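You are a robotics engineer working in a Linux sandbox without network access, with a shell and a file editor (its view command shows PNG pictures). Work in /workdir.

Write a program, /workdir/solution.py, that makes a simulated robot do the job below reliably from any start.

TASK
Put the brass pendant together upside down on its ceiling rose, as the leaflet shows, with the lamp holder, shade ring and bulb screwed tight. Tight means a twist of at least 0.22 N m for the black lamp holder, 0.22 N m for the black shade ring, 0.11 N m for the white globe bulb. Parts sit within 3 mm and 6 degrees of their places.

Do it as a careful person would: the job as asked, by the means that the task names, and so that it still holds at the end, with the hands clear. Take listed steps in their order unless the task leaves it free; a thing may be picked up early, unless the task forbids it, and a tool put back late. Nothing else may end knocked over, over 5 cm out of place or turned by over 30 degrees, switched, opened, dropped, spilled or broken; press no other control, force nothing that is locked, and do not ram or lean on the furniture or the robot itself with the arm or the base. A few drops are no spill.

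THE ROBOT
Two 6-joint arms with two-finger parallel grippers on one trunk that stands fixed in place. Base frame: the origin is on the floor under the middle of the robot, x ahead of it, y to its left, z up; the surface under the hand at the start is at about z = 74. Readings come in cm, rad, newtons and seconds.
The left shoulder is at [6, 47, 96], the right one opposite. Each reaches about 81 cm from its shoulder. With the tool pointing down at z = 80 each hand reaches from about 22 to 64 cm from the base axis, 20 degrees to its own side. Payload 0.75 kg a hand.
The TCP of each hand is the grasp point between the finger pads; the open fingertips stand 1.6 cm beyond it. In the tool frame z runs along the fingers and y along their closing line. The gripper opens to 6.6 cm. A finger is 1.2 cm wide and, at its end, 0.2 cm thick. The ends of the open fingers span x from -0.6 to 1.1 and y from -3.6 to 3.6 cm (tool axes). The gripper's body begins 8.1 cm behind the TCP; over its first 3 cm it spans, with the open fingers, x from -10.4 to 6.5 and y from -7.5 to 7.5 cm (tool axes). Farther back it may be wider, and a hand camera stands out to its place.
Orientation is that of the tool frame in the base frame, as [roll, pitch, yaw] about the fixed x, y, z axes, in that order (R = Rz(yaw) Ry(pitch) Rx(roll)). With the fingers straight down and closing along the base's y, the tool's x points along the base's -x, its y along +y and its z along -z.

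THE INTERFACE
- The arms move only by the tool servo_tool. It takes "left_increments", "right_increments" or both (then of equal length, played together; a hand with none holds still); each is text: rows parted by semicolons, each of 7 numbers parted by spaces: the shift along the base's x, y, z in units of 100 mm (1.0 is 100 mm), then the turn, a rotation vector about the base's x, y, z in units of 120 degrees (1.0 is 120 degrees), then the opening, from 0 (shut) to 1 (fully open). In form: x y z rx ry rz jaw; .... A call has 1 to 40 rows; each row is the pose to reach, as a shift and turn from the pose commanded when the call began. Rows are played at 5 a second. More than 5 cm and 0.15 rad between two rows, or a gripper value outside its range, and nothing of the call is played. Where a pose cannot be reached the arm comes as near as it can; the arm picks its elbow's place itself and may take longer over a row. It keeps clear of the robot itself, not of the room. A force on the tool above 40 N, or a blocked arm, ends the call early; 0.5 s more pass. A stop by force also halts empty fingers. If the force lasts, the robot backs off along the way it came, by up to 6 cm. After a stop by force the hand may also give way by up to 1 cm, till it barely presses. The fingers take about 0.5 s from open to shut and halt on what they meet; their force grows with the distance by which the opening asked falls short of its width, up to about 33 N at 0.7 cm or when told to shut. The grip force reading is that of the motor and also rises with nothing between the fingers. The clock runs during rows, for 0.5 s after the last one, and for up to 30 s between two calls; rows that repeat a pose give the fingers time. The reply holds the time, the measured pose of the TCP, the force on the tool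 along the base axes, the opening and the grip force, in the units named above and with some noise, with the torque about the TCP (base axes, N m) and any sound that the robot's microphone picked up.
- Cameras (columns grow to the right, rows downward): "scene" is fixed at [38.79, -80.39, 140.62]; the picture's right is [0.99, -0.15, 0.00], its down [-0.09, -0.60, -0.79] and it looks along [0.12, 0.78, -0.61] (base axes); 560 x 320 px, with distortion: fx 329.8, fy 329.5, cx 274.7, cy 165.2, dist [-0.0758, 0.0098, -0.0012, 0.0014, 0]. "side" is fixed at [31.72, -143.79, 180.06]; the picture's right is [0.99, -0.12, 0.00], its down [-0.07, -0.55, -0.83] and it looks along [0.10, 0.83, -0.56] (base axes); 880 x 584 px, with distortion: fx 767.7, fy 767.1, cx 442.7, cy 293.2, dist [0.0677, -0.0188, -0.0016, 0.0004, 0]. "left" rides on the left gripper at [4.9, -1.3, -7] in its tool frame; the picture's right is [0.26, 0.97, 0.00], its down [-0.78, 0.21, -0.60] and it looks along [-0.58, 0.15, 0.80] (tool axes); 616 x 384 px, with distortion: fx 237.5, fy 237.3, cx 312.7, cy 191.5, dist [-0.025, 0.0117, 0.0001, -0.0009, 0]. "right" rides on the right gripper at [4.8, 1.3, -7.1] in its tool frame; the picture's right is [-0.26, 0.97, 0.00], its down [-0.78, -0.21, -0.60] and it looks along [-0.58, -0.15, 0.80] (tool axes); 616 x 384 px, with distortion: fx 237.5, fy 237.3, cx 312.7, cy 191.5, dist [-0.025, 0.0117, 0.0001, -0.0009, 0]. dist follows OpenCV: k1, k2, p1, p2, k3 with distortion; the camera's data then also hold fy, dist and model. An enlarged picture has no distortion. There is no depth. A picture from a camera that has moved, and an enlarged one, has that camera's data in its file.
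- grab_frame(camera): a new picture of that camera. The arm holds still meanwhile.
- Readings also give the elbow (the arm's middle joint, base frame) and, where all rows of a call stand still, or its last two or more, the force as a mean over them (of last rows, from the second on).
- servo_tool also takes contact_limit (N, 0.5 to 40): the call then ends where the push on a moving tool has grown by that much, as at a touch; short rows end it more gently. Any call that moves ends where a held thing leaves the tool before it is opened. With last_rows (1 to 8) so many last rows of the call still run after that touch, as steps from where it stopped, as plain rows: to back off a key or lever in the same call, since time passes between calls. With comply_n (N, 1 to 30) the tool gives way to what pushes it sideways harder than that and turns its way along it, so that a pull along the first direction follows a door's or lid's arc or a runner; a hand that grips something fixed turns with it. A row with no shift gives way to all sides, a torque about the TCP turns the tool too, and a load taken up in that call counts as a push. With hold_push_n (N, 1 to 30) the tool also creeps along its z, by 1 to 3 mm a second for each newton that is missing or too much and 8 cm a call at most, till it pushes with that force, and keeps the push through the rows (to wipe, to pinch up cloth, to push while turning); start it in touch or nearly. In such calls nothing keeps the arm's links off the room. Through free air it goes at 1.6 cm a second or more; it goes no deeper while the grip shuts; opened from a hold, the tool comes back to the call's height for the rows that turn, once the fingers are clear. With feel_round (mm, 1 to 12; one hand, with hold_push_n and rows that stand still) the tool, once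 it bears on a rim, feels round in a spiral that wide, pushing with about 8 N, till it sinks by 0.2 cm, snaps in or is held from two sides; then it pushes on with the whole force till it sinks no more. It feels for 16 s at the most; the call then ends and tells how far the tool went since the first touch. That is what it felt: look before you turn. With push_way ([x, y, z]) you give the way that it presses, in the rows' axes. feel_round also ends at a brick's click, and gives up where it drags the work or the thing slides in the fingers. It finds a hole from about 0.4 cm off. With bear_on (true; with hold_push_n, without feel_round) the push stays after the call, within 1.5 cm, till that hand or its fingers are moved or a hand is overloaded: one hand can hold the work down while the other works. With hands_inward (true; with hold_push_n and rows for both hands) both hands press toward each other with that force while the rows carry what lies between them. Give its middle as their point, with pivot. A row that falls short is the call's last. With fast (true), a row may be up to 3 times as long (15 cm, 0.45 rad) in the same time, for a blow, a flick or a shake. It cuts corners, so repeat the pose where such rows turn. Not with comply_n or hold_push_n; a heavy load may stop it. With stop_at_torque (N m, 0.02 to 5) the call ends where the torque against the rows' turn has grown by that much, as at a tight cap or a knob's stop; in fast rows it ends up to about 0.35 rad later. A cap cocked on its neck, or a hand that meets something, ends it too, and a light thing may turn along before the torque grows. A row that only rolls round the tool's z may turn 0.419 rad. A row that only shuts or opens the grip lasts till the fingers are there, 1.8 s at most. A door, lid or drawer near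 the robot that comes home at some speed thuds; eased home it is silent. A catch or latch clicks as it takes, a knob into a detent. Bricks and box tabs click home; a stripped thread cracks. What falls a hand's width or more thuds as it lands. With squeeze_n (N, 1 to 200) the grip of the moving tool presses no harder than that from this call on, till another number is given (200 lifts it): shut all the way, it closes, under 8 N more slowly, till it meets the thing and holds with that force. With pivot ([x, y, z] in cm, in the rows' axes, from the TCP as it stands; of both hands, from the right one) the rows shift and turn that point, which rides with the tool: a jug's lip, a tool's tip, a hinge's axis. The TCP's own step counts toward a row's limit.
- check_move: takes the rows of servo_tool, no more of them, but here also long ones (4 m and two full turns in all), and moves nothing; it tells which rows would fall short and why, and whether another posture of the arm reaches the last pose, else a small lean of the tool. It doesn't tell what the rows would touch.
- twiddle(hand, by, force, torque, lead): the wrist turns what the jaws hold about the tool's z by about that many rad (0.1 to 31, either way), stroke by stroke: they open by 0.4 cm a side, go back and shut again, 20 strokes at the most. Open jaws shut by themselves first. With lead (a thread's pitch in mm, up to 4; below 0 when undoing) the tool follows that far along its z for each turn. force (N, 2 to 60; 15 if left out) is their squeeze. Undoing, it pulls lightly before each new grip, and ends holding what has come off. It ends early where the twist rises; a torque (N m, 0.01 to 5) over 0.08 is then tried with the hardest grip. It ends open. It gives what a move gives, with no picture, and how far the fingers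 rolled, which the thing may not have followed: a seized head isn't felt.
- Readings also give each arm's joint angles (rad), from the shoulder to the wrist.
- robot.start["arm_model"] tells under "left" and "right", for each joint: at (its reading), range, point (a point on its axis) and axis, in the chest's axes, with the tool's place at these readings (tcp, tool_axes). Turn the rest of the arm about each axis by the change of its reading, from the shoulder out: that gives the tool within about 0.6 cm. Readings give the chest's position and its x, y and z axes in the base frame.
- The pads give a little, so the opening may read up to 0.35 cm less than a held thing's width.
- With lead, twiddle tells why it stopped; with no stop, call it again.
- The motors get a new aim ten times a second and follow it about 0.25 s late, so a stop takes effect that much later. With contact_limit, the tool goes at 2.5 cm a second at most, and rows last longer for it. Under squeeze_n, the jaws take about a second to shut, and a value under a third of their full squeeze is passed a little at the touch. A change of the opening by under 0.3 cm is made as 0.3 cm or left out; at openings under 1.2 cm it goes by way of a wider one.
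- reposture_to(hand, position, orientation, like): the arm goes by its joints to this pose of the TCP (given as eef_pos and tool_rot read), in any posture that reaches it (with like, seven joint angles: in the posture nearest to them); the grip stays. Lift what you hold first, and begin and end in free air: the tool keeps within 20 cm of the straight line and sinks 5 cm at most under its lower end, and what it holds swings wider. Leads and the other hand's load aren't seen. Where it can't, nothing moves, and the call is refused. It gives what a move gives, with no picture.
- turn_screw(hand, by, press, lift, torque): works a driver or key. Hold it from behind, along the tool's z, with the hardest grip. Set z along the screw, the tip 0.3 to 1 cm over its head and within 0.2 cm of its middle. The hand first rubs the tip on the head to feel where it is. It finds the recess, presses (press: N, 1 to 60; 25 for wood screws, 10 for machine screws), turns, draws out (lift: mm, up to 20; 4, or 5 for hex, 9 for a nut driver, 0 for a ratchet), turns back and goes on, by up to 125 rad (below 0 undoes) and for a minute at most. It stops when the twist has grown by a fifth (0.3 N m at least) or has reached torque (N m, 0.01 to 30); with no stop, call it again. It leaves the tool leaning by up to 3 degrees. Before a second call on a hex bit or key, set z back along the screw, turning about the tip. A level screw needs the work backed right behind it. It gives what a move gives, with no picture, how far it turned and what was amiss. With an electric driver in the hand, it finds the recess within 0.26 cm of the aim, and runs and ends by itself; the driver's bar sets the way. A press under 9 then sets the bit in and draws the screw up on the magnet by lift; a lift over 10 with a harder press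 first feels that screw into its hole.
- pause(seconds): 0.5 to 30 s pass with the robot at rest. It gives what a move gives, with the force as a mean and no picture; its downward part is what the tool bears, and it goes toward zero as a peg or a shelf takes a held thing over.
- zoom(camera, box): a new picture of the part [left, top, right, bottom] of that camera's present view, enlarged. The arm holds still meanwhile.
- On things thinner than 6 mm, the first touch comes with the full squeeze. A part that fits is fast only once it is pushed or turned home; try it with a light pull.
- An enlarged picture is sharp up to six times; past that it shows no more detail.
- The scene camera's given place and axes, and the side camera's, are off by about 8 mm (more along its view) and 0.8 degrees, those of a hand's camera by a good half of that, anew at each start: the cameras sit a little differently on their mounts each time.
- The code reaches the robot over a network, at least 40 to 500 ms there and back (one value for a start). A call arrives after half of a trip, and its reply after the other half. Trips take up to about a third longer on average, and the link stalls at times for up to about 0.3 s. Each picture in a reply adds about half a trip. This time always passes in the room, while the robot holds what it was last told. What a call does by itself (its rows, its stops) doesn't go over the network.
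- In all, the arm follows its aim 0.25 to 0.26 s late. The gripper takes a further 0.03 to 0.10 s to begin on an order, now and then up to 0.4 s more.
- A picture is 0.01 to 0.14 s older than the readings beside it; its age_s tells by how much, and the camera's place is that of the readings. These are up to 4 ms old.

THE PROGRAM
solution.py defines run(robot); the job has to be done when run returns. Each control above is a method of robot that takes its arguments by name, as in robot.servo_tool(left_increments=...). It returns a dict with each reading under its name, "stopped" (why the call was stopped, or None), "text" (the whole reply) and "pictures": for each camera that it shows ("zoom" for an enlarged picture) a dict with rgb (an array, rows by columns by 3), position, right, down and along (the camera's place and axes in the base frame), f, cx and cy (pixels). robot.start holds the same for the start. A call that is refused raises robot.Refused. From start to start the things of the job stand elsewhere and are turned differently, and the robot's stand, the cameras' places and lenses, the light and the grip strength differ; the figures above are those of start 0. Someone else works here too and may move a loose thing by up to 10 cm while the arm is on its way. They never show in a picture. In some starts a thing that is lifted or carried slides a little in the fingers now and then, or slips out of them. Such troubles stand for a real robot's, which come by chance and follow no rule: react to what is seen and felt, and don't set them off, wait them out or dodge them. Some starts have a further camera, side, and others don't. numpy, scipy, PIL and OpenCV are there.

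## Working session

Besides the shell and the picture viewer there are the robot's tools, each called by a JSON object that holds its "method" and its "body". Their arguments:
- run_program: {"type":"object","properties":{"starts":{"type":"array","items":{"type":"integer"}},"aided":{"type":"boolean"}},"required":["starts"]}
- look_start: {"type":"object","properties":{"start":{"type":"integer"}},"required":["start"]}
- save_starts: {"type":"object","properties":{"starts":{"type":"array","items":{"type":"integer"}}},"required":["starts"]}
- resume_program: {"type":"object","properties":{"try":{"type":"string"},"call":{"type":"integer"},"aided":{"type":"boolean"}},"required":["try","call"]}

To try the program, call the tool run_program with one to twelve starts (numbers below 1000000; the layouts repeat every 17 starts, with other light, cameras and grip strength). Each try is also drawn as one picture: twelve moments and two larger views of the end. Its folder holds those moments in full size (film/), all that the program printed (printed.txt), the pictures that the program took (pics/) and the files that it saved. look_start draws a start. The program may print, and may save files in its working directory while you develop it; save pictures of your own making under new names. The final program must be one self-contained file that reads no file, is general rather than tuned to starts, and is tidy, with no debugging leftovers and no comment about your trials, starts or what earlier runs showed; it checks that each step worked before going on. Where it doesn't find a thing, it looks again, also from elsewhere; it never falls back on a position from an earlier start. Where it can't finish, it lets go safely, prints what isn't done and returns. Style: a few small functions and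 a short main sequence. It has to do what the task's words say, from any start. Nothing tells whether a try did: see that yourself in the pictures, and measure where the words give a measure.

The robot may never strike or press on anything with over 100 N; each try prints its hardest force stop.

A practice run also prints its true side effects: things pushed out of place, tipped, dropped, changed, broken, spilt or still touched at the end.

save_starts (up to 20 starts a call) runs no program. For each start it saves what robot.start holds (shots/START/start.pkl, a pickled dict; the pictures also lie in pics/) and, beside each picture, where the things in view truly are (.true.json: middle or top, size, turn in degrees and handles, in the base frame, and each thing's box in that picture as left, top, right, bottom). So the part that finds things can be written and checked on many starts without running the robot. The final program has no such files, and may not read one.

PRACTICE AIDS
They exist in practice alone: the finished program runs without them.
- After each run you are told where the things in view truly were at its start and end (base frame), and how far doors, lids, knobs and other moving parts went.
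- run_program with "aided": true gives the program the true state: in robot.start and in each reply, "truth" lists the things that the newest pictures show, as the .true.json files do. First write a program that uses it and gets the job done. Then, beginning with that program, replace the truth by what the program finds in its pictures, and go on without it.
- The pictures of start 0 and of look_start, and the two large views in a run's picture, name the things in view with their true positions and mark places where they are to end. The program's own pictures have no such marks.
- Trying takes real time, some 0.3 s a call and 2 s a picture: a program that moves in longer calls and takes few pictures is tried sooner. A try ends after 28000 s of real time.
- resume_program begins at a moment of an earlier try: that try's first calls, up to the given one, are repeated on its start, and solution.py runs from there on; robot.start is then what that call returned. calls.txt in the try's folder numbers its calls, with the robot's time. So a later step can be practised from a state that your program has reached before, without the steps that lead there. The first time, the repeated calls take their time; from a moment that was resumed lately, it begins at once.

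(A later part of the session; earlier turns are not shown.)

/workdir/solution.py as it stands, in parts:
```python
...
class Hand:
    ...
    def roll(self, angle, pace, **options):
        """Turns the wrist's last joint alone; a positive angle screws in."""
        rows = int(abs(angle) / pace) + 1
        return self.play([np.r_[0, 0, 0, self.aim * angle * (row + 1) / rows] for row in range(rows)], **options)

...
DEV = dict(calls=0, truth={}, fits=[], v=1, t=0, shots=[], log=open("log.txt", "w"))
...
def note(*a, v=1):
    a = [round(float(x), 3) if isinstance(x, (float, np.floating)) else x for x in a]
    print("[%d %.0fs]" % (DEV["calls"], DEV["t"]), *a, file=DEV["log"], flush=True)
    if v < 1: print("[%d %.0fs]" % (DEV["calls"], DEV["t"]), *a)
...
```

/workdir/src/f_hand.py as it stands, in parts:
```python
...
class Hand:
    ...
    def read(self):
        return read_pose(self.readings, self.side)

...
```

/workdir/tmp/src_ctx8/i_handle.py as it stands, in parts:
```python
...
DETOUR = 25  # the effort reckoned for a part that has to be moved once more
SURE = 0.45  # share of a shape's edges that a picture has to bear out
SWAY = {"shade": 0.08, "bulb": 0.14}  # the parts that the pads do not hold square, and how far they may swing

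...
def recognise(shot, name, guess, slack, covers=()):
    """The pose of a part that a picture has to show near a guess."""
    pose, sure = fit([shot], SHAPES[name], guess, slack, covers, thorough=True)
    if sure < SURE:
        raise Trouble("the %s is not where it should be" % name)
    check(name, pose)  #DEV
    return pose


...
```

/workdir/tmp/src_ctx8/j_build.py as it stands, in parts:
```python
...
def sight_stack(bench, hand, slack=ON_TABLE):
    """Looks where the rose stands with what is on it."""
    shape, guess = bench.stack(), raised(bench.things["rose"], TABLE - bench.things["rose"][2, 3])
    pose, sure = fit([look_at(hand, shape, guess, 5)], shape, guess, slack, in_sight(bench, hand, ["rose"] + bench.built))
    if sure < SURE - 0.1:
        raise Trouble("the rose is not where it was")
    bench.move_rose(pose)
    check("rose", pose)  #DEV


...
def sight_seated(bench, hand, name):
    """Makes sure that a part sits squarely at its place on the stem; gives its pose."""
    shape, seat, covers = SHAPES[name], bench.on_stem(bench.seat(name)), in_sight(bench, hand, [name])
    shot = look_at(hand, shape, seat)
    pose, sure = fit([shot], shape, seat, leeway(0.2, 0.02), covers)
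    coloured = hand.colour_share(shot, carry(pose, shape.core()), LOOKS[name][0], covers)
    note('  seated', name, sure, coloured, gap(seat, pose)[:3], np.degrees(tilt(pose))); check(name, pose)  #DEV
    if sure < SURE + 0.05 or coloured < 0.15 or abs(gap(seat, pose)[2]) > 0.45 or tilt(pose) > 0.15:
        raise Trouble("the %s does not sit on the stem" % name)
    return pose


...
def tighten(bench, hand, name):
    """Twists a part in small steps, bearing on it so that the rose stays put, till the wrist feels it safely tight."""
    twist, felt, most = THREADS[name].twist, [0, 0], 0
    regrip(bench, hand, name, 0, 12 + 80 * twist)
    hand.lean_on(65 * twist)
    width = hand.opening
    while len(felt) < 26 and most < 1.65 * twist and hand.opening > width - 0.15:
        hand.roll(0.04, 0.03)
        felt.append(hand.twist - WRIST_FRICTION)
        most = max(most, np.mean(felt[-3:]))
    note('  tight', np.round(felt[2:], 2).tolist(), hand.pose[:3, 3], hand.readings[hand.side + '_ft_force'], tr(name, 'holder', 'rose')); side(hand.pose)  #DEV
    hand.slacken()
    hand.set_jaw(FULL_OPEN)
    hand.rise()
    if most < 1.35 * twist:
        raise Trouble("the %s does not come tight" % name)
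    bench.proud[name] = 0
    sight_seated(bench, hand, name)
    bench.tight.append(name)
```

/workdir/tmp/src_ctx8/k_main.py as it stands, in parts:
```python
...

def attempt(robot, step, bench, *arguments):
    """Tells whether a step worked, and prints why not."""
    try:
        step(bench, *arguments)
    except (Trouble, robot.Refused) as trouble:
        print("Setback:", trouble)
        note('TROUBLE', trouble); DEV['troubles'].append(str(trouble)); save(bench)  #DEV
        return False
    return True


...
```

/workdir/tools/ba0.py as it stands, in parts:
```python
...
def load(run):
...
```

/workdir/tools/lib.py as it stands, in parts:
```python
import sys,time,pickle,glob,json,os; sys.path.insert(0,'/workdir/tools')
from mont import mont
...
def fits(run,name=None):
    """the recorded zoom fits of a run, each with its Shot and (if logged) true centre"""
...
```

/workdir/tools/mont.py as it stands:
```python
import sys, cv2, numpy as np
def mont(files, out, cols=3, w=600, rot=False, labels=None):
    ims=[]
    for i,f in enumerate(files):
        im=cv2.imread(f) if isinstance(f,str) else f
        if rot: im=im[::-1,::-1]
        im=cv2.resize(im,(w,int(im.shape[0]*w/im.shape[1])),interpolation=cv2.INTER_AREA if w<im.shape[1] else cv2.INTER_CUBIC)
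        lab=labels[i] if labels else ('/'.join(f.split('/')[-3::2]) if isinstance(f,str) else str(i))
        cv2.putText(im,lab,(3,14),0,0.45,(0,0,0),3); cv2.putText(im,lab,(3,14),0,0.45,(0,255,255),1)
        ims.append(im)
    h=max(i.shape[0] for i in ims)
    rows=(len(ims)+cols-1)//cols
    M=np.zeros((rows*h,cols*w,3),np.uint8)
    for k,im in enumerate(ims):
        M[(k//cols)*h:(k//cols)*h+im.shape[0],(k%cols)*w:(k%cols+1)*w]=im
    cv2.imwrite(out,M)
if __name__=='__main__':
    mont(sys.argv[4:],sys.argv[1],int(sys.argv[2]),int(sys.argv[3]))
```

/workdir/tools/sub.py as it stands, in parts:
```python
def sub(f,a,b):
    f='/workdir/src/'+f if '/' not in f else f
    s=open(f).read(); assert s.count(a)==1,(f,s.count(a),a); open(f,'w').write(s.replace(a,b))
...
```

```bash
cd /workdir && python3 tools/mont.py tmp/m.png 2 616 runs/036_start92/fit_0195_sleeve_19.jpg runs/036_start93/fit_0229_boss_17.jpg; sed -n '190,197p' runs/036_start92/calls.txt; sed -n '226,231p' runs/036_start93/calls.txt; grep "^\[18[0-9] " runs/036_start92/log.txt | cut -c1-200 | tail -5
```

```text
190 297.9 s servo_tool
191 298.8 s servo_tool
192 300.2 s servo_tool
193 301.4 s servo_tool
194 303.1 s servo_tool
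195 303.2 s zoom
196 308.5 s servo_tool
197 309.9 s servo_tool
226 388.8 s servo_tool
227 390.1 s servo_tool
228 391.3 s servo_tool
229 391.4 s zoom
230 394.0 s servo_tool
231 395.4 s servo_tool
[181 286s] SAVED
[181 286s] FETCH sleeve 4.158
[181 286s] TAKE sleeve right [48.32  7.26 77.31] z [ 0.33  0.39 -0.86] x [-0.55 -0.66 -0.52]
[181 286s]    route [np.float64(3.4)]
[185 291s]     vs truth sleeve [-0.23  0.03 -0.02] tilt 0.0/0
```

View /workdir/tmp/m.png

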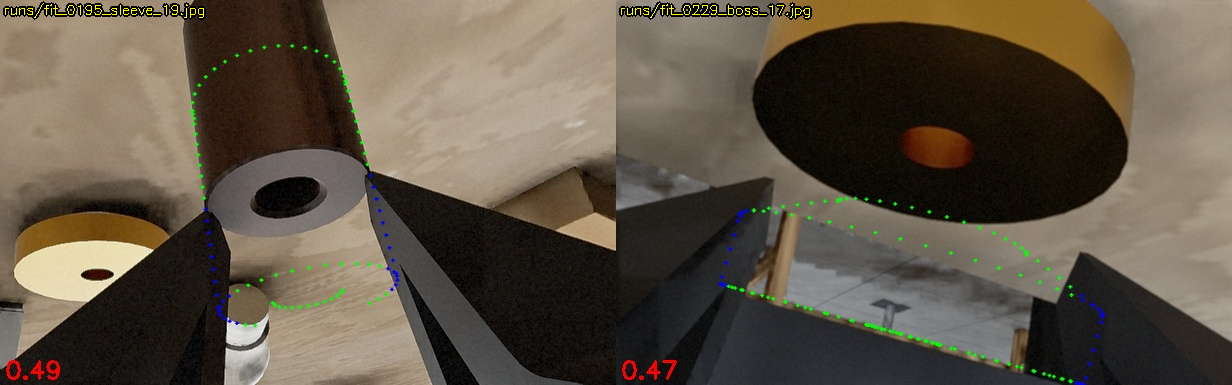

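```bash
cd /workdir && cat > tools/qstat.py <<'E'
import sys,glob,pickle,re,numpy as np,collections
S=collections.defaultdict(list)
for D in sorted(sum((glob.glob(f'/workdir/runs/{p}_start*') for p in sys.argv[1:]),[])):
    d=pickle.load(open(D+'/dev.pkl','rb')); log=open(D+'/log.txt').read().split('\n')
    for F in d['fits']:
        call=int(F['file'].split('_')[1]); L=[l for l in log if l.startswith('[%d '%call)]
        kind='hold' if any(' hold [' in l for l in L) else 'seated' if any(' seated ' in l for l in L) else 'table'
        if F['name']=='x': kind='stack' if F['slack'][0,0]>.35 else 'mouth'
        if F['name']=='holder' and F['slack'][0,0]==.12: kind='mouth'
        S[kind,F['name']].append((round(float(F['q']),2),D.split('_start')[1]+':%d'%call))
for k,v in sorted(S.items()): v.sort(); print(k,len(v),'med',v[len(v)//2][0],' '.join('%.2f@%s'%x for x in v[:4]))
E
python3 tools/qstat.py 034 035 036
```

```text
('hold', 'boss') 30 med 0.88 0.47@93:229 0.74@87:186 0.75@93:295 0.76@87:181
('hold', 'bulb') 57 med 0.75 0.64@77:729 0.66@90:634 0.67@88:662 0.68@77:734
('hold', 'collar') 32 med 0.77 0.67@93:91 0.70@88:175 0.70@97:119 0.71@88:171
('hold', 'holder') 28 med 0.78 0.54@90:301 0.74@87:253 0.74@95:296 0.75@86:206
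('hold', 'ring') 26 med 0.61 0.55@85:756 0.55@95:495 0.56@85:752 0.56@89:463
('hold', 'shade') 42 med 0.89 0.50@85:694 0.75@90:444 0.77@96:349 0.78@91:429
('hold', 'sleeve') 31 med 0.79 0.49@92:195 0.70@86:124 0.73@93:142 0.73@95:210
('hold', 'washer') 34 med 0.76 0.68@95:460 0.71@85:640 0.71@85:718 0.71@95:455
('mouth', 'holder') 53 med 0.75 0.58@88:664 0.58@90:619 0.60@93:694 0.61@86:544
('mouth', 'x') 72 med 0.53 0.40@89:271 0.40@92:390 0.41@86:208 0.41@95:298
('seated', 'boss') 12 med 0.9 0.84@96:201 0.85@89:250 0.85@97:295 0.86@95:275
('seated', 'bulb') 113 med 0.77 0.26@77:713 0.65@89:633 0.66@95:668 0.67@85:914
('seated', 'collar') 12 med 0.73 0.67@89:127 0.67@95:189 0.68@87:94 0.70@88:195
('seated', 'holder') 120 med 0.78 0.67@95:349 0.68@89:307 0.69@89:325 0.69@89:334
('seated', 'ring') 106 med 0.74 0.66@95:544 0.66@96:464 0.66@96:472 0.67@85:823
('seated', 'shade') 13 med 0.88 0.84@88:448 0.85@85:700 0.85@86:343 0.86@87:400
('seated', 'sleeve') 12 med 0.76 0.72@93:161 0.73@86:145 0.73@90:170 0.75@89:171
('seated', 'washer') 14 med 0.73 0.29@85:587 0.66@89:449 0.68@94:426 0.70@90:489
('stack', 'x') 76 med 0.72 0.43@92:389 0.52@94:166 0.52@94:201 0.52@94:242
('table', 'boss') 19 med 0.86 0.79@90:244 0.81@88:245 0.81@90:175 0.81@95:235
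('table', 'bulb') 28 med 0.83 0.70@77:718 0.75@91:591 0.78@89:591 0.79@86:492
('table', 'collar') 21 med 0.74 0.14@95:105 0.68@94:105 0.70@89:91 0.70@90:105
('table', 'holder') 16 med 0.8 0.67@86:192 0.70@95:282 0.71@92:373 0.72@89:254
('table', 'ring') 13 med 0.68 0.64@86:387 0.64@87:449 0.64@90:493 0.65@85:742
('table', 'rose') 29 med 0.77 0.18@97:55 0.60@95:101 0.66@90:121 0.67@90:85
('table', 'shade') 15 med 0.93 0.89@85:592 0.90@88:409 0.92@87:360 0.92@89:370
('table', 'sleeve') 19 med 0.8 0.74@95:195 0.76@95:81 0.77@93:126 0.78@87:131
('table', 'washer') 21 med 0.78 0.57@85:628 0.72@95:445 0.73@89:414 0.74@93:527
```

```bash
cd /workdir; python3 tools/mont.py tmp/m.png 3 420 runs/036_start90/fit_0301_* runs/035_start85/fit_0694_* runs/035_start85/fit_0756_* runs/036_start95/fit_0495_* runs/036_start92/fit_0389* runs/036_start89/fit_0463_*; grep "^\[301 " runs/036_start90/log.txt | cut -c1-150;  grep "^\[69[4-5] " runs/035_start85/log.txt | cut -c1-200; python3 tools/qstat.py 027 033 | grep hold
```

```text
[301 514s]     vs truth holder [ 0.14 -0.    0.21] tilt 2.4/2
[301 514s]   hold [2.49 0.21 4.35] [-29.11  -2.09] 3.7
[301 514s] MOUNT holder
[301 514s]   lookout [2.  4.  2.5]
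[301 514s]    route [np.float64(3.8)]
[694 1049s]     vs truth shade [-0.12  0.16  0.14] tilt 4.7/3
[694 1049s]   hold [-0.35  6.68  5.92] [ 5.89 16.55] 0.26
[694 1049s]   depth [-0.15  0.03 -1.87] [1.2, 0.5, -2.9] shade [43.2, -12.5, 89.6] yaw -151.0 tilt 3 | rose [43.4, -12.5, 80.0] yaw -103.0 tilt 0
[695 1053s]   > servo_tool right {}  ['stops so far: 1, the hardest at 42 N'] [46.06, -19.9, 90.12] F [-3.6, -1.2, 1.2] M [-0.24, 0.01, 0.15] open 0.26 21.9
('hold', 'boss') 56 med 0.87 0.74@62:234 0.75@76:177 0.76@85:323 0.79@66:182
('hold', 'bulb') 59 med 0.74 0.46@77:638 0.64@72:671 0.65@72:634 0.65@75:635
('hold', 'collar') 62 med 0.78 0.68@72:102 0.68@75:208 0.69@72:106 0.69@85:206
('hold', 'holder') 50 med 0.78 0.72@70:262 0.72@74:282 0.72@76:226 0.72@76:231
('hold', 'ring') 46 med 0.58 0.52@84:505 0.54@63:600 0.54@64:483 0.54@65:519
('hold', 'shade') 73 med 0.87 0.63@85:513 0.65@66:335 0.66@70:378 0.66@78:420
('hold', 'sleeve') 62 med 0.8 0.69@69:127 0.69@72:148 0.70@81:110 0.71@70:118
('hold', 'washer') 63 med 0.75 0.69@63:508 0.69@69:461 0.71@62:578 0.71@63:504
('mouth', 'holder') 94 med 0.75 0.56@75:673 0.59@64:622 0.59@81:538 0.60@78:618
('seated', 'holder') 247 med 0.76 0.23@65:327 0.32@63:361 0.68@63:430 0.68@65:304
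('table', 'holder') 26 med 0.79 0.62@85:358 0.67@68:349 0.67@69:191 0.67@75:317
```

View /workdir/tmp/m.png

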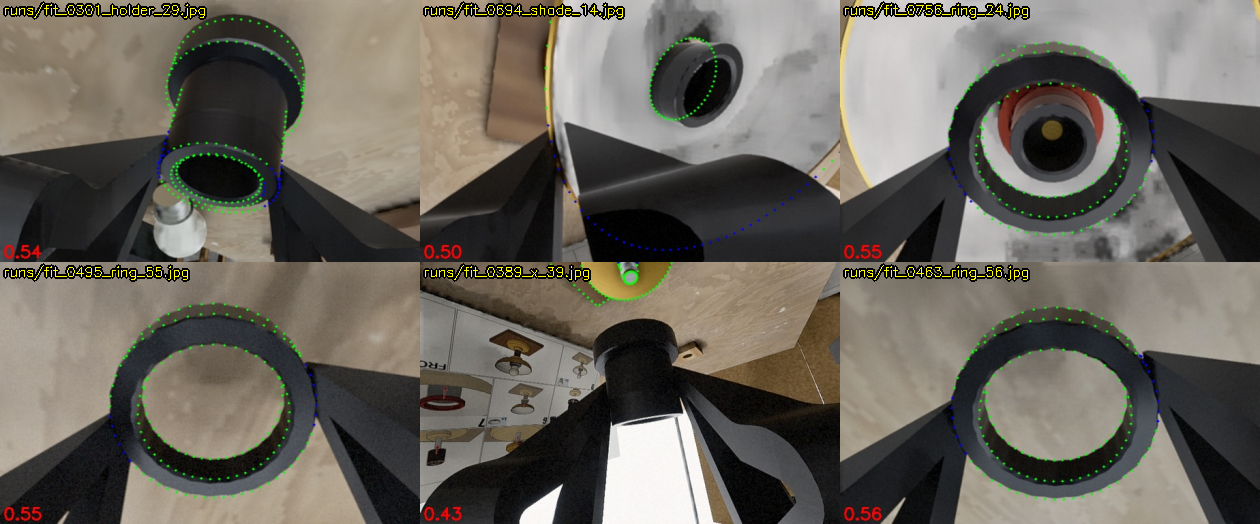

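```bash
cd /workdir && python3 - <<'E'
import sys; sys.path.insert(0,'tools')
from sub import *
sub('i_handle.py','''SURE = 0.45  # share of a shape's edges that a picture has to bear out
''','''SURE = 0.52  # share of a shape's edges that a picture has to bear out
FAINT = {"ring": 0.45, "shade": 0.4, "rose": 0.35}  # the same for things that show fewer of their edges
''')
sub('i_handle.py','    if sure < SURE:','    if sure < FAINT.get(name, SURE):')
sub('j_build.py','if sure < SURE - 0.1:','if sure < FAINT["rose"]:')
sub('j_build.py','if sure < SURE + 0.05 or','if sure < SURE or')
sub('j_build.py','hand.roll(0.04, 0.03)','hand.roll(0.18 * twist, 0.03)')
sub('j_build.py','while len(felt) < 26 and','while len(felt) < 32 and')
sub('k_main.py','''def attempt(robot, step, bench, *arguments):
    """Tells whether a step worked, and prints why not."""''','''def attempt(step, bench, *arguments):
    """Tells whether a step worked, and prints why not; whatever went wrong, the hands have still to be freed."""''')
sub('k_main.py','except (Trouble, robot.Refused) as trouble:','except Exception as trouble:')
sub('k_main.py',"""        note('TROUBLE', trouble);""","""        if not isinstance(trouble, Trouble): import traceback; note(traceback.format_exc()[-900:], v=0)  #DEV
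        note('TROUBLE', trouble);""")
s=open('src/k_main.py').read().replace('attempt(robot, ','attempt('); open('src/k_main.py','w').write(s)
E
tools/build.sh && python3 -m pyflakes solution.py; tools/build.sh exp/base.py; cp solution.py tmp/sol_037.py; tail -16 src/k_main.py
```

```text
1736 solution.py
1863 solution.py
def report(bench):
    undone = ["the %s is not %s" % (name, "tight" if name in bench.built else "on") for name in bench.unfinished()]
    print("Not done: " + ", ".join(undone) if undone else "The pendant is built and screwed tight.")


def run(robot):
    readings = dict(robot.start)
    bench = Bench([Hand(robot, side, readings) for side in ("left", "right")])
    if adopt(bench) and [attempt(build, bench), attempt(free_hands, bench)][0]: return  #DEV
    for count in range(ATTEMPTS):
        done = attempt(look_round, bench, count % 3) and attempt(build, bench)
        free = any(attempt(free_hands, bench) for _ in range(3))
        if done or not free:
            break
        if len(DEV['troubles']) > 2 and len(set(DEV['troubles'][-3:])) == 1: break  #DEV
    report(bench)
python3.13: No module named pyflakes
```

{"method": "run_program", "body": {"starts": [98,99,100,101,102,103,104,105,106,107,108,109], "aided": true}}

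```text
start 98: the program ran to its end; ended at 934 s after 633 calls; force stops 0; side effects: none; picture: runs/037_start98/film.png
truly, at the start (base frame, cm): pendant ceiling rose middle [39.2, -18.1, 80.0], turned 2.0 degrees; small brass collar middle [51.3, 0.9, 74.8], turned -25.0 degrees; walnut sleeve middle [58.7, 16.9, 76.0], turned 125.0 degrees; wide brass boss middle [33.8, 10.0, 74.8], turned 21.0 degrees; brass dome shade middle [47.4, -43.8, 76.1], turned 109.0 degrees; red heat washer middle [31.4, -34.1, 74.4], turned -79.0 degrees; black lamp holder middle [39.6, -1.5, 76.3], turned -83.0 degrees; black shade ring middle [25.9, -44.0, 74.6], turned -107.0 degrees; white globe bulb middle [49.6, 25.2, 76.0], turned 108.0 degrees; bulb block middle [47.0, 16.0, 75.0], turned -90.0 degrees; pendant leaflet middle [73.3, -24.6, 87.3], turned -96.0 degrees
truly, at the end (base frame, cm): pendant ceiling rose middle [39.1, -18.2, 80.0], turned -1.0 degrees; small brass collar middle [39.1, -18.2, 78.6], turned -13.0 degrees; walnut sleeve middle [39.1, -18.2, 81.4], turned 66.0 degrees; wide brass boss middle [39.0, -18.2, 84.2], turned -10.0 degrees; brass dome shade middle [39.2, -18.4, 88.3], turned 84.0 degrees; red heat washer middle [39.1, -18.3, 86.9], turned -57.0 degrees; black lamp holder middle [39.1, -18.2, 87.3], turned -115.0 degrees; black shade ring middle [39.1, -18.2, 87.9], turned -144.0 degrees; white globe bulb middle [39.1, -18.2, 91.4], turned 108.0 degrees
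The pendant is built and screwed tight.

start 99: the program ran to its end; ended at 1202 s after 818 calls; force stops 0; side effects: none; picture: runs/037_start99/film.png
truly, at the start (base frame, cm): pendant ceiling rose middle [51.6, -1.8, 80.0], turned -90.0 degrees; small brass collar middle [36.4, 22.6, 74.8], turned 45.0 degrees; walnut sleeve middle [36.7, 5.7, 76.0], turned 66.0 degrees; wide brass boss middle [54.9, 43.0, 74.8], turned 58.0 degrees; brass dome shade middle [55.6, -27.5, 76.1], turned 167.0 degrees; red heat washer middle [38.3, -19.8, 74.4], turned -88.0 degrees; black lamp holder middle [43.9, 25.2, 76.3], turned -164.0 degrees; black shade ring middle [35.0, -28.6, 74.6], turned -112.0 degrees; white globe bulb middle [32.9, 11.8, 76.0], turned -179.0 degrees
truly, at the end (base frame, cm): pendant ceiling rose middle [34.8, -5.9, 80.0], turned -99.0 degrees; small brass collar middle [34.7, -5.8, 78.6], turned 15.0 degrees; walnut sleeve middle [34.7, -5.8, 81.4], turned 142.0 degrees; wide brass boss middle [34.8, -5.8, 84.2], turned 141.0 degrees; brass dome shade middle [34.6, -5.9, 88.3], turned -164.0 degrees; red heat washer middle [34.8, -5.9, 86.9], turned -60.0 degrees; black lamp holder middle [34.8, -5.9, 87.3], turned -52.0 degrees; black shade ring middle [34.8, -5.9, 87.9], turned -141.0 degrees; white globe bulb middle [34.8, -5.9, 91.4], turned 53.0 degrees; bulb block middle [52.0, 31.0, 75.0], turned -90.0 degrees
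Setback: the fingers do not hold the boss
Setback: the ring does not come tight
The pendant is built and screwed tight.

start 100: the program ran to its end; ended at 944 s after 618 calls; force stops 0; side effects: none; picture: runs/037_start100/film.png
truly, at the start (base frame, cm): pendant ceiling rose middle [37.8, -2.5, 80.0], turned 3.0 degrees; small brass collar middle [21.1, 13.6, 74.8], turned 34.0 degrees; walnut sleeve middle [54.9, 6.9, 76.0], turned -177.0 degrees; wide brass boss middle [29.1, 33.7, 74.8], turned -126.0 degrees; brass dome shade middle [44.7, -34.0, 76.1], turned -122.0 degrees; red heat washer middle [27.6, -28.9, 74.4], turned -112.0 degrees; black lamp holder middle [50.7, 31.2, 76.3], turned -159.0 degrees; black shade ring middle [25.4, -39.3, 74.6], turned -83.0 degrees; white globe bulb middle [52.6, -6.3, 76.0], turned 167.0 degrees; bulb block middle [42.0, 26.0, 75.0], turned -90.0 degrees
truly, at the end (base frame, cm): pendant ceiling rose middle [35.7, -5.3, 80.0], turned 0.0 degrees; small brass collar middle [35.6, -5.2, 78.6], turned 136.0 degrees; walnut sleeve middle [35.7, -5.2, 81.4], turned 147.0 degrees; wide brass boss middle [35.7, -5.2, 84.2], turned -10.0 degrees; brass dome shade middle [35.8, -5.2, 88.3], turned -144.0 degrees; red heat washer middle [35.7, -5.3, 86.9], turned -88.0 degrees; black lamp holder middle [35.7, -5.3, 87.3], turned 142.0 degrees; black shade ring middle [35.7, -5.3, 87.9], turned 132.0 degrees; white globe bulb middle [35.7, -5.3, 91.4], turned -95.0 degrees; bulb block middle [42.0, 26.0, 75.0], turned -90.0 degrees
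The pendant is built and screwed tight.

start 101: the program ran to its end; ended at 1058 s after 702 calls; force stops 0; side effects: none; picture: runs/037_start101/film.png
truly, at the start (base frame, cm): pendant ceiling rose middle [51.8, -3.3, 80.0], turned -87.0 degrees; small brass collar middle [44.9, 13.9, 74.8], turned -7.0 degrees; walnut sleeve middle [43.7, 33.2, 76.0], turned 24.0 degrees; wide brass boss middle [35.3, 8.3, 74.8], turned 144.0 degrees; brass dome shade middle [54.6, -23.4, 76.1], turned -90.0 degrees; red heat washer middle [32.1, -11.3, 74.4], turned -128.0 degrees; black lamp holder middle [52.1, 13.4, 76.3], turned -17.0 degrees; black shade ring middle [32.8, -28.6, 74.6], turned -64.0 degrees; white globe bulb middle [63.6, 23.2, 76.0], turned 42.0 degrees; bulb block middle [52.0, 26.0, 75.0], turned -90.0 degrees; pendant leaflet middle [76.5, -6.8, 87.3], turned -87.0 degrees
truly, at the end (base frame, cm): pendant ceiling rose middle [35.7, -4.8, 80.0], turned -87.0 degrees; small brass collar middle [35.7, -4.7, 78.6], turned -50.0 degrees; walnut sleeve middle [35.8, -4.8, 81.4], turned -4.0 degrees; wide brass boss middle [35.7, -4.9, 84.2], turned 133.0 degrees; brass dome shade middle [35.7, -4.9, 88.3], turned -65.0 degrees; red heat washer middle [35.8, -4.8, 86.9], turned -104.0 degrees; black lamp holder middle [35.7, -4.8, 87.3], turned -62.0 degrees; black shade ring middle [35.7, -4.8, 87.9], turned -105.0 degrees; white globe bulb middle [35.7, -4.8, 91.4], turned 67.0 degrees; bulb block middle [52.0, 26.0, 75.0], turned -90.0 degrees
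The pendant is built and screwed tight.

start 102: the program ran to its end; ended at 1203 s after 678 calls; force stops 0; side effects: none; picture: runs/037_start102/film.png
truly, at the start (base frame, cm): pendant ceiling rose middle [49.1, -4.7, 80.0], turned -101.0 degrees; small brass collar middle [43.0, 29.5, 74.8], turned -169.0 degrees; walnut sleeve middle [53.5, 38.1, 76.0], turned 104.0 degrees; wide brass boss middle [30.4, 1.9, 74.8], turned -114.0 degrees; brass dome shade middle [54.3, -35.0, 76.1], turned -168.0 degrees; red heat washer middle [33.2, -22.5, 74.4], turned -59.0 degrees; black lamp holder middle [45.4, 12.5, 76.3], turned -36.0 degrees; black shade ring middle [35.1, -31.6, 74.6], turned -104.0 degrees; white globe bulb middle [36.1, 19.0, 76.0], turned 86.0 degrees; bulb block middle [52.0, 26.0, 75.0], turned -90.0 degrees
truly, at the end (base frame, cm): pendant ceiling rose middle [41.8, -11.4, 80.0], turned -102.0 degrees; small brass collar middle [41.8, -11.4, 78.6], turned -133.0 degrees; walnut sleeve middle [41.8, -11.4, 81.4], turned 165.0 degrees; wide brass boss middle [41.7, -11.4, 84.2], turned -174.0 degrees; brass dome shade middle [41.8, -11.5, 88.3], turned -159.0 degrees; red heat washer middle [41.7, -11.5, 86.9], turned -67.0 degrees; black lamp holder middle [41.8, -11.4, 87.3], turned -172.0 degrees; black shade ring middle [41.8, -11.4, 87.9], turned -162.0 degrees; white globe bulb middle [41.8, -11.4, 91.4], turned 178.0 degrees; bulb block middle [52.0, 26.0, 75.0], turned -90.0 degrees
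The pendant is built and screwed tight.

start 103: the program ran to its end; ended at 1061 s after 645 calls; force stops 0; side effects: none; picture: runs/037_start103/film.png
truly, at the start (base frame, cm): pendant ceiling rose middle [40.5, -13.4, 80.0], turned -124.0 degrees; small brass collar middle [40.0, 24.6, 74.8], turned 105.0 degrees; walnut sleeve middle [40.9, 7.5, 76.0], turned 5.0 degrees; wide brass boss middle [27.0, 12.5, 74.8], turned -171.0 degrees; brass dome shade middle [53.4, -41.9, 76.1], turned -107.0 degrees; red heat washer middle [36.7, -34.2, 74.4], turned 60.0 degrees; black lamp holder middle [38.6, 15.3, 76.3], turned -44.0 degrees; black shade ring middle [34.6, -45.1, 74.6], turned 94.0 degrees; white globe bulb middle [58.3, 30.0, 76.0], turned 61.0 degrees; bulb block middle [54.2, 22.7, 75.0], turned -73.0 degrees; pendant leaflet middle [69.0, -4.6, 87.3], turned -89.0 degrees
truly, at the end (base frame, cm): pendant ceiling rose middle [40.5, -13.1, 80.0], turned -125.0 degrees; small brass collar middle [40.5, -13.1, 78.6], turned -167.0 degrees; walnut sleeve middle [40.5, -13.2, 81.4], turned 9.0 degrees; wide brass boss middle [40.5, -13.2, 84.2], turned 138.0 degrees; brass dome shade middle [40.4, -13.1, 88.3], turned -63.0 degrees; red heat washer middle [40.4, -13.2, 86.9], turned 76.0 degrees; black lamp holder middle [40.5, -13.1, 87.3], turned -95.0 degrees; black shade ring middle [40.5, -13.1, 87.9], turned 42.0 degrees; white globe bulb middle [40.5, -13.1, 91.4], turned 81.0 degrees
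The pendant is built and screwed tight.

start 104: the program ran to its end; ended at 1023 s after 722 calls; force stops 0; side effects: none; picture: runs/037_start104/film.png
truly, at the start (base frame, cm): pendant ceiling rose middle [50.2, -21.5, 80.0], turned -178.0 degrees; small brass collar middle [41.4, -1.9, 74.8], turned -153.0 degrees; walnut sleeve middle [61.2, 15.7, 76.0], turned 124.0 degrees; wide brass boss middle [61.8, 0.6, 74.8], turned -96.0 degrees; brass dome shade middle [51.1, -49.3, 76.1], turned 81.0 degrees; red heat washer middle [34.5, -31.7, 74.4], turned -105.0 degrees; black lamp holder middle [34.1, -16.6, 76.3], turned -78.0 degrees; black shade ring middle [36.4, -46.8, 74.6], turned -70.0 degrees; white globe bulb middle [38.9, 20.6, 76.0], turned 85.0 degrees; bulb block middle [52.0, 16.0, 75.0], turned -90.0 degrees
truly, at the end (base frame, cm): pendant ceiling rose middle [50.1, -21.5, 80.0], turned -179.0 degrees; small brass collar middle [50.0, -21.5, 78.6], turned 177.0 degrees; walnut sleeve middle [50.0, -21.5, 81.4], turned 64.0 degrees; wide brass boss middle [50.0, -21.5, 84.2], turned 140.0 degrees; brass dome shade middle [50.1, -21.6, 88.3], turned 146.0 degrees; red heat washer middle [50.2, -21.5, 86.9], turned -27.0 degrees; black lamp holder middle [50.1, -21.5, 87.3], turned -113.0 degrees; black shade ring middle [50.1, -21.5, 87.9], turned -179.0 degrees; white globe bulb middle [50.1, -21.5, 91.4], turned -133.0 degrees
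The pendant is built and screwed tight.

start 105: the program ran to its end; ended at 1140 s after 786 calls; force stops 0; side effects: none; picture: runs/037_start105/film.png
truly, at the start (base frame, cm): pendant ceiling rose middle [48.2, -14.6, 80.0], turned -88.0 degrees; small brass collar middle [59.5, 7.6, 74.8], turned -21.0 degrees; walnut sleeve middle [33.6, 1.2, 76.0], turned -39.0 degrees; wide brass boss middle [31.8, 10.2, 74.8], turned -140.0 degrees; brass dome shade middle [64.6, -39.6, 76.1], turned -176.0 degrees; red heat washer middle [46.1, -37.1, 74.4], turned -111.0 degrees; black lamp holder middle [45.5, 5.5, 76.3], turned -126.0 degrees; black shade ring middle [33.5, -40.7, 74.6], turned 166.0 degrees; white globe bulb middle [45.7, 24.5, 76.0], turned 47.0 degrees; bulb block middle [52.0, 16.0, 75.0], turned -90.0 degrees
truly, at the end (base frame, cm): pendant ceiling rose middle [43.4, -14.0, 80.0], turned -98.0 degrees; small brass collar middle [43.4, -14.1, 78.6], turned -2.0 degrees; walnut sleeve middle [43.4, -14.1, 81.4], turned -47.0 degrees; wide brass boss middle [43.4, -14.1, 84.2], turned 170.0 degrees; brass dome shade middle [43.5, -14.0, 88.3], turned -160.0 degrees; red heat washer middle [43.4, -14.0, 86.9], turned -98.0 degrees; black lamp holder middle [43.4, -14.0, 87.3], turned 178.0 degrees; black shade ring middle [43.4, -14.0, 87.9], turned -174.0 degrees; white globe bulb middle [43.4, -14.0, 91.4], turned 124.0 degrees
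Setback: the rose is not where it was
Setback: the shade slipped out of the fingers
The pendant is built and screwed tight.

start 106: the program ran to its end; ended at 1119 s after 738 calls; force stops 0; side effects: none; picture: runs/037_start106/film.png
truly, at the start (base frame, cm): pendant ceiling rose middle [50.0, -17.2, 80.0], turned 89.0 degrees; small brass collar middle [63.1, 13.4, 74.8], turned -59.0 degrees; walnut sleeve middle [38.4, 1.4, 76.0], turned 156.0 degrees; wide brass boss middle [38.4, 18.8, 74.8], turned -169.0 degrees; brass dome shade middle [54.7, -49.4, 76.1], turned 116.0 degrees; red heat washer middle [29.6, -21.8, 74.4], turned -177.0 degrees; black lamp holder middle [50.3, 2.7, 76.3], turned 43.0 degrees; black shade ring middle [35.0, -53.4, 74.6], turned -179.0 degrees; white globe bulb middle [49.8, 23.6, 76.0], turned -63.0 degrees; bulb block middle [52.0, 16.0, 75.0], turned -90.0 degrees
truly, at the end (base frame, cm): pendant ceiling rose middle [50.0, -17.1, 80.0], turned 88.0 degrees; small brass collar middle [50.0, -17.1, 78.6], turned -121.0 degrees; walnut sleeve middle [50.0, -17.1, 81.4], turned 140.0 degrees; wide brass boss middle [50.0, -17.1, 84.2], turned 127.0 degrees; brass dome shade middle [50.0, -17.2, 88.3], turned -177.0 degrees; red heat washer middle [50.1, -17.1, 86.9], turned 160.0 degrees; black lamp holder middle [50.0, -17.1, 87.3], turned 22.0 degrees; black shade ring middle [50.0, -17.1, 87.9], turned 126.0 degrees; white globe bulb middle [50.0, -17.1, 91.4], turned -117.0 degrees
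Setback: the collar has been moved
The pendant is built and screwed tight.

start 107: the program ran to its end; ended at 1040 s after 682 calls; force stops 0; side effects: none; picture: runs/037_start107/film.png
truly, at the start (base frame, cm): pendant ceiling rose middle [47.6, -0.5, 80.0], turned -80.0 degrees; small brass collar middle [55.0, 16.1, 74.8], turned -51.0 degrees; walnut sleeve middle [59.9, 22.8, 76.0], turned 176.0 degrees; wide brass boss middle [38.0, 28.8, 74.8], turned 160.0 degrees; brass dome shade middle [49.3, -31.6, 76.1], turned -160.0 degrees; red heat washer middle [29.7, -15.4, 74.4], turned -104.0 degrees; black lamp holder middle [40.7, 16.3, 76.3], turned -154.0 degrees; black shade ring middle [32.9, -30.6, 74.6], turned -3.0 degrees; white globe bulb middle [27.7, 9.4, 76.0], turned -23.0 degrees; bulb block middle [47.0, 31.0, 75.0], turned -90.0 degrees
truly, at the end (base frame, cm): pendant ceiling rose middle [39.3, -9.1, 80.0], turned -84.0 degrees; small brass collar middle [39.3, -9.1, 78.6], turned -65.0 degrees; walnut sleeve middle [39.4, -9.2, 81.4], turned 161.0 degrees; wide brass boss middle [39.3, -9.2, 84.2], turned 32.0 degrees; brass dome shade middle [39.3, -9.3, 88.3], turned -165.0 degrees; red heat washer middle [39.3, -9.2, 86.9], turned -94.0 degrees; black lamp holder middle [39.3, -9.1, 87.3], turned -150.0 degrees; black shade ring middle [39.3, -9.1, 87.9], turned -98.0 degrees; white globe bulb middle [39.3, -9.1, 91.4], turned 41.0 degrees; bulb block middle [47.0, 31.0, 75.0], turned -90.0 degrees
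The pendant is built and screwed tight.

start 108: the program ran to its end; ended at 1172 s after 729 calls; force stops 0; side effects: none; picture: runs/037_start108/film.png
truly, at the start (base frame, cm): pendant ceiling rose middle [52.4, -11.5, 80.0], turned 0.0 degrees; small brass collar middle [51.6, 13.5, 74.8], turned -158.0 degrees; walnut sleeve middle [31.7, 6.2, 76.0], turned -137.0 degrees; wide brass boss middle [42.5, 11.6, 74.8], turned -99.0 degrees; brass dome shade middle [51.6, -40.1, 76.1], turned -137.0 degrees; red heat washer middle [32.3, -16.9, 74.4], turned 147.0 degrees; black lamp holder middle [54.3, 45.0, 76.3], turned -124.0 degrees; black shade ring middle [32.7, -30.1, 74.6], turned -93.0 degrees; white globe bulb middle [70.3, 31.1, 76.0], turned 68.0 degrees; bulb block middle [52.0, 31.0, 75.0], turned -90.0 degrees
truly, at the end (base frame, cm): pendant ceiling rose middle [47.0, -16.8, 80.0], turned 3.0 degrees; small brass collar middle [46.9, -16.7, 78.6], turned 147.0 degrees; walnut sleeve middle [46.9, -16.8, 81.4], turned -164.0 degrees; wide brass boss middle [47.0, -16.7, 84.2], turned -127.0 degrees; brass dome shade middle [46.9, -16.7, 88.3], turned -159.0 degrees; red heat washer middle [47.0, -16.8, 86.9], turned 126.0 degrees; black lamp holder middle [47.0, -16.8, 87.3], turned 147.0 degrees; black shade ring middle [47.0, -16.8, 87.9], turned -102.0 degrees; white globe bulb middle [47.0, -16.8, 91.4], turned -31.0 degrees; bulb block middle [52.0, 31.0, 75.0], turned -90.0 degrees
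The pendant is built and screwed tight.

start 109: the program ran to its end; ended at 1183 s after 780 calls; force stops 0; side effects: none; picture: runs/037_start109/film.png
truly, at the start (base frame, cm): pendant ceiling rose middle [51.5, -7.4, 80.0], turned -95.0 degrees; small brass collar middle [43.8, 23.6, 74.8], turned 153.0 degrees; walnut sleeve middle [48.7, 7.5, 76.0], turned 58.0 degrees; wide brass boss middle [60.1, 8.9, 74.8], turned 90.0 degrees; brass dome shade middle [54.0, -34.0, 76.1], turned -62.0 degrees; red heat washer middle [32.1, -15.2, 74.4], turned -114.0 degrees; black lamp holder middle [38.3, 15.2, 76.3], turned -134.0 degrees; black shade ring middle [34.3, -32.5, 74.6], turned -136.0 degrees; white globe bulb middle [65.2, 18.2, 76.0], turned -130.0 degrees; bulb block middle [52.0, 26.0, 75.0], turned -90.0 degrees; pendant leaflet middle [77.3, -12.4, 87.3], turned -89.0 degrees
truly, at the end (base frame, cm): pendant ceiling rose middle [43.5, -12.4, 80.0], turned -103.0 degrees; small brass collar middle [43.5, -12.5, 78.6], turned 92.0 degrees; walnut sleeve middle [43.5, -12.4, 81.4], turned 29.0 degrees; wide brass boss middle [43.5, -12.4, 84.2], turned 46.0 degrees; brass dome shade middle [43.4, -12.5, 88.3], turned -38.0 degrees; red heat washer middle [43.5, -12.4, 86.9], turned -154.0 degrees; black lamp holder middle [43.5, -12.4, 87.3], turned 167.0 degrees; black shade ring middle [43.5, -12.4, 87.9], turned -173.0 degrees; white globe bulb middle [43.5, -12.4, 91.4], turned -135.0 degrees; bulb block middle [52.0, 26.0, 75.0], turned -90.0 degrees
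Setback: the boss slipped out of the fingers
The pendant is built and screwed tight.
```

```bash
cd /workdir; for n in $(seq 98 109); do echo -n "$n: "; grep -h "  tight" runs/037_start$n/log.txt | sed 's/.*tight \(\[[^]]*\]\) \[[^]]*\] \[[^]]*\] \([a-z]\).*/\2\1/; s/0\././g; s/,//g' | tr '\n' ' '; echo; done; grep -B9 -A3 "TROUBLE the ring" runs/037_start99/log.txt | grep -v reposture | cut -c1-420; grep "stroke\|  tight" runs/037_start99/log.txt | grep ring | tail -3 | cut -c1-300;  grep -B5 "TROUBLE the fingers" runs/037_start99/log.txt | cut -c1-200
```

```text
98: h[.16 .22 .21 .26 .35 .38 .46] r[.17 .23 .33 .32 .14 .33 .39 .43] b[.07 .11 .09 .09 .14 .12 .13 .15 .16 .17 .15 .15 .13 .3] 
99: h[.23 .42 .51] r[.03 .1 .16 .25 .29 .27 .07 .02 .12 .27] r[.1 .21 .26 .32 .33 .41 .42] b[.06 .14 .13 .15 .16 .16 .13 .2 .15 .16 .16 .2 .38] 
100: h[.24 .39 .45 .52] r[.18 .3 .35 .34 .36 .41] b[.1 .13 .13 .13 .18 .15 .14 .13 .15 .15 .15 .34] 
101: h[.35 .39 .47] r[.16 .11 .24 .25 .27 .33 .27 .38 .43 .48] b[.09 .16 .19 .16 .19 .2 .35] 
102: h[.21 .34 .33 .44] r[.2 .28 .26 .3 .34 .38 .42] b[.04 .22 .16 .16 .18 .23] 
103: h[.3 .33 .37 .4] r[.08 .16 .21 .24 .27 .31 .36 .46] b[.06 .12 .15 .15 .16 .15 .15 .12 .16 .32] 
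104: h[.25 .42 .43] r[-.04 .04 .26 .3 .34 .38 .4] b[.09 .1 .12 .09 .15 .15 .18 .16 .16 .2 .15 .17 .16 .23] 
105: h[.23 .29 .29 .36 .41 .46] r[.02 .1 .13 .24 .26 .25 .38 .32 .43] b[.05 .15 .15 .12 .15 .15 .17 .15 .16 .21 .32] 
106: h[.25 .24 .3 .37 .46] r[.13 .19 .24 .24 .3 .32 .34 .37 .4] b[.09 .13 .15 .17 .29] 
107: h[.18 .23 .25 .2 .27 .13 .14 .21 .29 .32 .35 .32 .31 .3 .19 .2 .33 .35 .37 .38] r[.18 .23 .27 .3 .36 .33 .36 .4] b[.07 .11 .1 .15 .12 .13 .14 .12 .18 .16 .18 .16 .17 .2 .32] 
108: h[.13 .13 .22 .29 .32 .37 .47] r[.21 .25 .24 .27 .31 .38 .41] b[.1 .07 .12 .13 .13 .15 .17 .14 .18 .14 .15 .24 .39] 
109: h[.22 .36 .4 .52] r[.22 .25 .28 .37 .37 .14 .23 .38 .45 .46] b[.04 .15 .19 .13 .17 .34] 
[591 869s]   stroke 19.12 -0.08 [34.66 -5.76 89.3 ] ring [34.8, -6.0, 87.9] yaw -123.0 tilt 0 | rose [34.8, -6.0, 80.0] yaw -100.0 tilt 0
[595 873s]   seated ring 0.696 0.885 [ 0.02  0.04 -0.08] 0.896
[595 873s]     vs truth ring [ 0.03  0.09 -0.08] tilt 0.9/0
[598 876s]   regrip [ 0.05 -0.07  0.25] [-0.16  0.07] 2
[599 878s]   > servo_tool right {'squeeze_n': 29.6}   [34.94, -5.98, 89.41] F [-0.6, -0.4, -0.1] M [0.12, 0.02, 0.0] open 5.29 29.1
[610 889s]   tight [0.03, 0.1, 0.16, 0.25, 0.29, 0.27, 0.07, 0.02, 0.12, 0.27] [34.8  -6.   89.15] [3.3, 4.9, 15.0] ring [34.8, -6.0, 87.9] yaw -133.0 tilt 0 | holder [34.8, -6.0, 87.3] yaw -47.0 tilt 0 | rose [34.8, -6.0, 80.0] yaw -100.0 tilt 0
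[613 892s] TROUBLE the ring does not come tight
[613 892s] SAVED
[614 894s]    route [np.float64(4.4)]
[660 963s]     vs truth leaflet [ -9.81   1.39 -13.3 ] tilt 0.0/0
[610 889s]   tight [0.03, 0.1, 0.16, 0.25, 0.29, 0.27, 0.07, 0.02, 0.12, 0.27] [34.8  -6.   89.15] [3.3, 4.9, 15.0] ring [34.8, -6.0, 87.9] yaw -133.0 tilt 0 | holder [34.8, -6.0, 87.3] yaw -47.0 tilt 0 | rose [34.8, -6.0, 80.0] yaw -100.0 tilt 0
[677 1012s]   stroke 19.169 -0.147 [35.1  -5.91 89.29] ring [34.8, -6.0, 87.9] yaw -128.0 tilt 0 | rose [34.8, -6.0, 80.0] yaw -99.0 tilt 0
[693 1029s]   tight [0.1, 0.21, 0.26, 0.32, 0.33, 0.41, 0.42] [34.99 -5.82 89.33] [2.6, 1.6, 11.9] ring [34.8, -6.0, 87.9] yaw -140.0 tilt 0 | holder [34.8, -6.0, 87.3] yaw -52.0 tilt 0 | rose [34.8, -6.0, 80.0] yaw -99.0 tilt 0
[188 286s] TAKE boss left [54.76 42.96 76.06] z [ 0.37 -0.03 -0.93] x [-0.92  0.08 -0.37]
[188 286s]    route [np.float64(2.6)]
[193 294s]     vs truth boss [ 0.01 -0.02 -0.11] tilt 0.0/0
[200 302s]    lower [0.34 0.13 0.1 ] [-0.21 -0.52  0.21] [ 2.22  1.8   1.64  1.36  1.01  0.57 -0.1 ] 2.2
[201 304s]   > servo_tool left {'squeeze_n': 200}   [54.28, 42.89, 76.04] F [-4.0, 0.2, 2.4] M [-0.04, -0.08, -0.02] open 0.0 22.6
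[203 306s] TROUBLE the fingers do not hold the boss
```

```bash
cd /workdir && grep "TAKE boss" runs/037_start99/log.txt | cut -c1-120; cat > tools/tightstat.py <<'E'
import sys,glob,pickle,re
w=lambda a:(a+180)%360-180
for D in sorted(sum((glob.glob(f'/workdir/runs/{p}_start*') for p in sys.argv[1:]),[])):
    T=pickle.load(open(D+'/dev.pkl','rb'))['truth']; out=[]; last={}
    for l in open(D+'/log.txt'):
        y=[(n,float(v)) for n,v in re.findall(r'(\w+) \[[^\]]*\] yaw (\S+)',l)]
        if ' stroke ' in l and y: last[y[0][0]]=y[0][1]
        if '  tight ' in l and y:
            n=y[0][0]; y=dict(y); ref='rose' if n=='holder' else 'holder'
            out.append('%s turned %+d, since %+d'%(n,-w(y[n]-last[n]),-w(T[n]['yaw']-T[ref]['yaw']-y[n]+y[ref])))
    c=T['rose']['centre']; off=max(((T[n]['centre'][0]-c[0])**2+(T[n]['centre'][1]-c[1])**2)**.5 for n in T if n not in('block','leaflet'))
    print(D[-12:],' | '.join(out),'off %.2f'%off,'tilt',max(T[n]['tilt'] for n in T))
E
python3 tools/tightstat.py 036 037
```

```text
[188 286s] TAKE boss left [54.76 42.96 76.06] z [ 0.37 -0.03 -0.93] x [-0.92  0.08 -0.37]
[254 388s] TAKE boss left [48.81 46.01 75.88] z [-0.37 -0.06 -0.93] x [-0.92 -0.14  0.37]
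/036_start86 holder turned +4, since +9 | ring turned +12, since +0 | bulb turned +8, since +0 off 0.14 tilt 0
/036_start87 holder turned +7, since +9 | ring turned +16, since +0 | bulb turned +7, since +0 off 0.14 tilt 0
/036_start88 holder turned +11, since +8 | ring turned +18, since +0 | bulb turned +9, since +0 off 0.14 tilt 0
/036_start89 holder turned +3, since +10 | ring turned +9, since +0 | bulb turned +8, since +0 off 0.14 tilt 0
/036_start90 holder turned +6, since +9 | ring turned +10, since -1 | bulb turned +10, since +0 off 0.14 tilt 0
/036_start91 holder turned +15, since +8 | ring turned +12, since +0 | bulb turned +9, since +0 off 0.14 tilt 0
/036_start92 holder turned +8, since +10 | ring turned +6, since -1 | bulb turned +8, since +0 off 0.14 tilt 180
/036_start93 holder turned +0, since +8 | ring turned +6, since +1 | bulb turned +13, since +0 off 0.20 tilt 0
/036_start94 holder turned +3, since +7 | ring turned +18, since +0 | bulb turned +9, since +0 off 0.14 tilt 0
/036_start95 holder turned +12, since +6 | ring turned +10, since +0 | bulb turned +10, since -1 off 0.10 tilt 0
/036_start96 holder turned +10, since +9 | ring turned +13, since +0 | bulb turned +11, since +0 off 0.14 tilt 0
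/036_start97 holder turned +3, since +10 | ring turned +11, since +0 | bulb turned +15, since -1 off 0.14 tilt 0
037_start100 holder turned +5, since +8 | ring turned +10, since +0 | bulb turned +11, since +0 off 0.14 tilt 0
037_start101 holder turned +3, since +12 | ring turned +18, since +0 | bulb turned +5, since +0 off 0.10 tilt 0
037_start102 holder turned +5, since +9 | ring turned +12, since +0 | bulb turned +5, since +0 off 0.14 tilt 0
037_start103 holder turned +5, since +8 | ring turned +13, since +0 | bulb turned +9, since +0 off 0.14 tilt 0
037_start104 holder turned +3, since +9 | ring turned +5, since +0 | bulb turned +14, since +0 off 0.10 tilt 0
037_start105 holder turned +8, since +8 | ring turned +17, since -1 | bulb turned +10, since +0 off 0.10 tilt 0
037_start106 holder turned +8, since +8 | ring turned +18, since -1 | bulb turned +4, since +0 off 0.10 tilt 0
037_start107 holder turned +8, since +10 | ring turned +13, since +0 | bulb turned +15, since +0 off 0.20 tilt 0
037_start108 holder turned +12, since +9 | ring turned +12, since +1 | bulb turned +11, since +0 off 0.14 tilt 0
037_start109 holder turned +5, since +8 | ring turned +12, since +0 | bulb turned +4, since +0 off 0.14 tilt 0
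/037_start98 holder turned +12, since +7 | ring turned +10, since +0 | bulb turned +14, since +0 off 0.22 tilt 0
/037_start99 holder turned +3, since +8 | ring turned +10, since +3 | ring turned +12, since +1 | bulb turned +11, since +0 off 0.20 tilt 0
```

```bash
cd /workdir && grep "truth sleeve" runs/036_start92/log.txt | cut -c1-100; ls runs/036_start92/fit_*sleeve*; grep -l "truth washer.*/180" runs/*/log.txt;  grep -c "truth ring.*/180" runs/03*/log.txt | grep -v ":0"
```

```text
[51 80s]     vs truth sleeve [-0.22 -0.05  0.01] tilt 0.0/0
[185 291s]     vs truth sleeve [-0.23  0.03 -0.02] tilt 0.0/0
[195 303s]     vs truth sleeve [-0.21  0.1   1.79] tilt 2.1/2
[248 390s]     vs truth sleeve [-0.27  0.02  0.03] tilt 90.0/90
[253 415s]     vs truth sleeve [-0.2   0.02 -0.05] tilt 90.0/90
[264 428s]     vs truth sleeve [-0.2  -0.02 -0.03] tilt 89.8/90
[269 438s]     vs truth sleeve [-0.17 -0.03  0.03] tilt 0.8/179
[280 449s]     vs truth sleeve [-0.11  0.   -0.  ] tilt 0.0/180
[284 456s]     vs truth sleeve [-0.16  0.05 -0.03] tilt 0.0/180
[295 468s]     vs truth sleeve [-0.15  0.02 -0.01] tilt 0.3/180
[299 476s]     vs truth sleeve [-0.29 -0.02 -0.05] tilt 0.2/180
[320 498s]     vs truth sleeve [-0.21  0.03  0.02] tilt 0.3/180
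runs/036_start92/fit_0185_sleeve_18.jpg
runs/036_start92/fit_0195_sleeve_19.jpg
runs/036_start92/fit_0253_sleeve_20.jpg
runs/036_start92/fit_0264_sleeve_21.jpg
runs/036_start92/fit_0269_sleeve_22.jpg
runs/036_start92/fit_0280_sleeve_23.jpg
runs/036_start92/fit_0284_sleeve_24.jpg
runs/036_start92/fit_0295_sleeve_25.jpg
runs/036_start92/fit_0299_sleeve_26.jpg
runs/036_start92/fit_0320_sleeve_29.jpg
runs/031_start70/log.txt:6
runs/032_start70/log.txt:11
```

```bash
cd /workdir && cat > tmp/fl.py <<'E'
import sys; sys.path.insert(0,'/workdir/tools')
from lib import *
ims=[]
for F in fits('036_start92','sleeve'):
    if F['call'] in(185,253,264,280,295,320):
        im=(255*(F['shot'].rgb[...,::-1]/255)**.5).astype(np.uint8).copy(); cv2.putText(im,str(F['call']),(5,25),0,.8,(0,255,255),2); ims.append(im)
cv2.imwrite('/workdir/tmp/m.png',cv2.resize(np.vstack([np.hstack(ims[:3]),np.hstack(ims[3:])]),None,fx=.8,fy=.8,interpolation=cv2.INTER_AREA))
E
python3 tmp/fl.py
```

```text
(no output)
```

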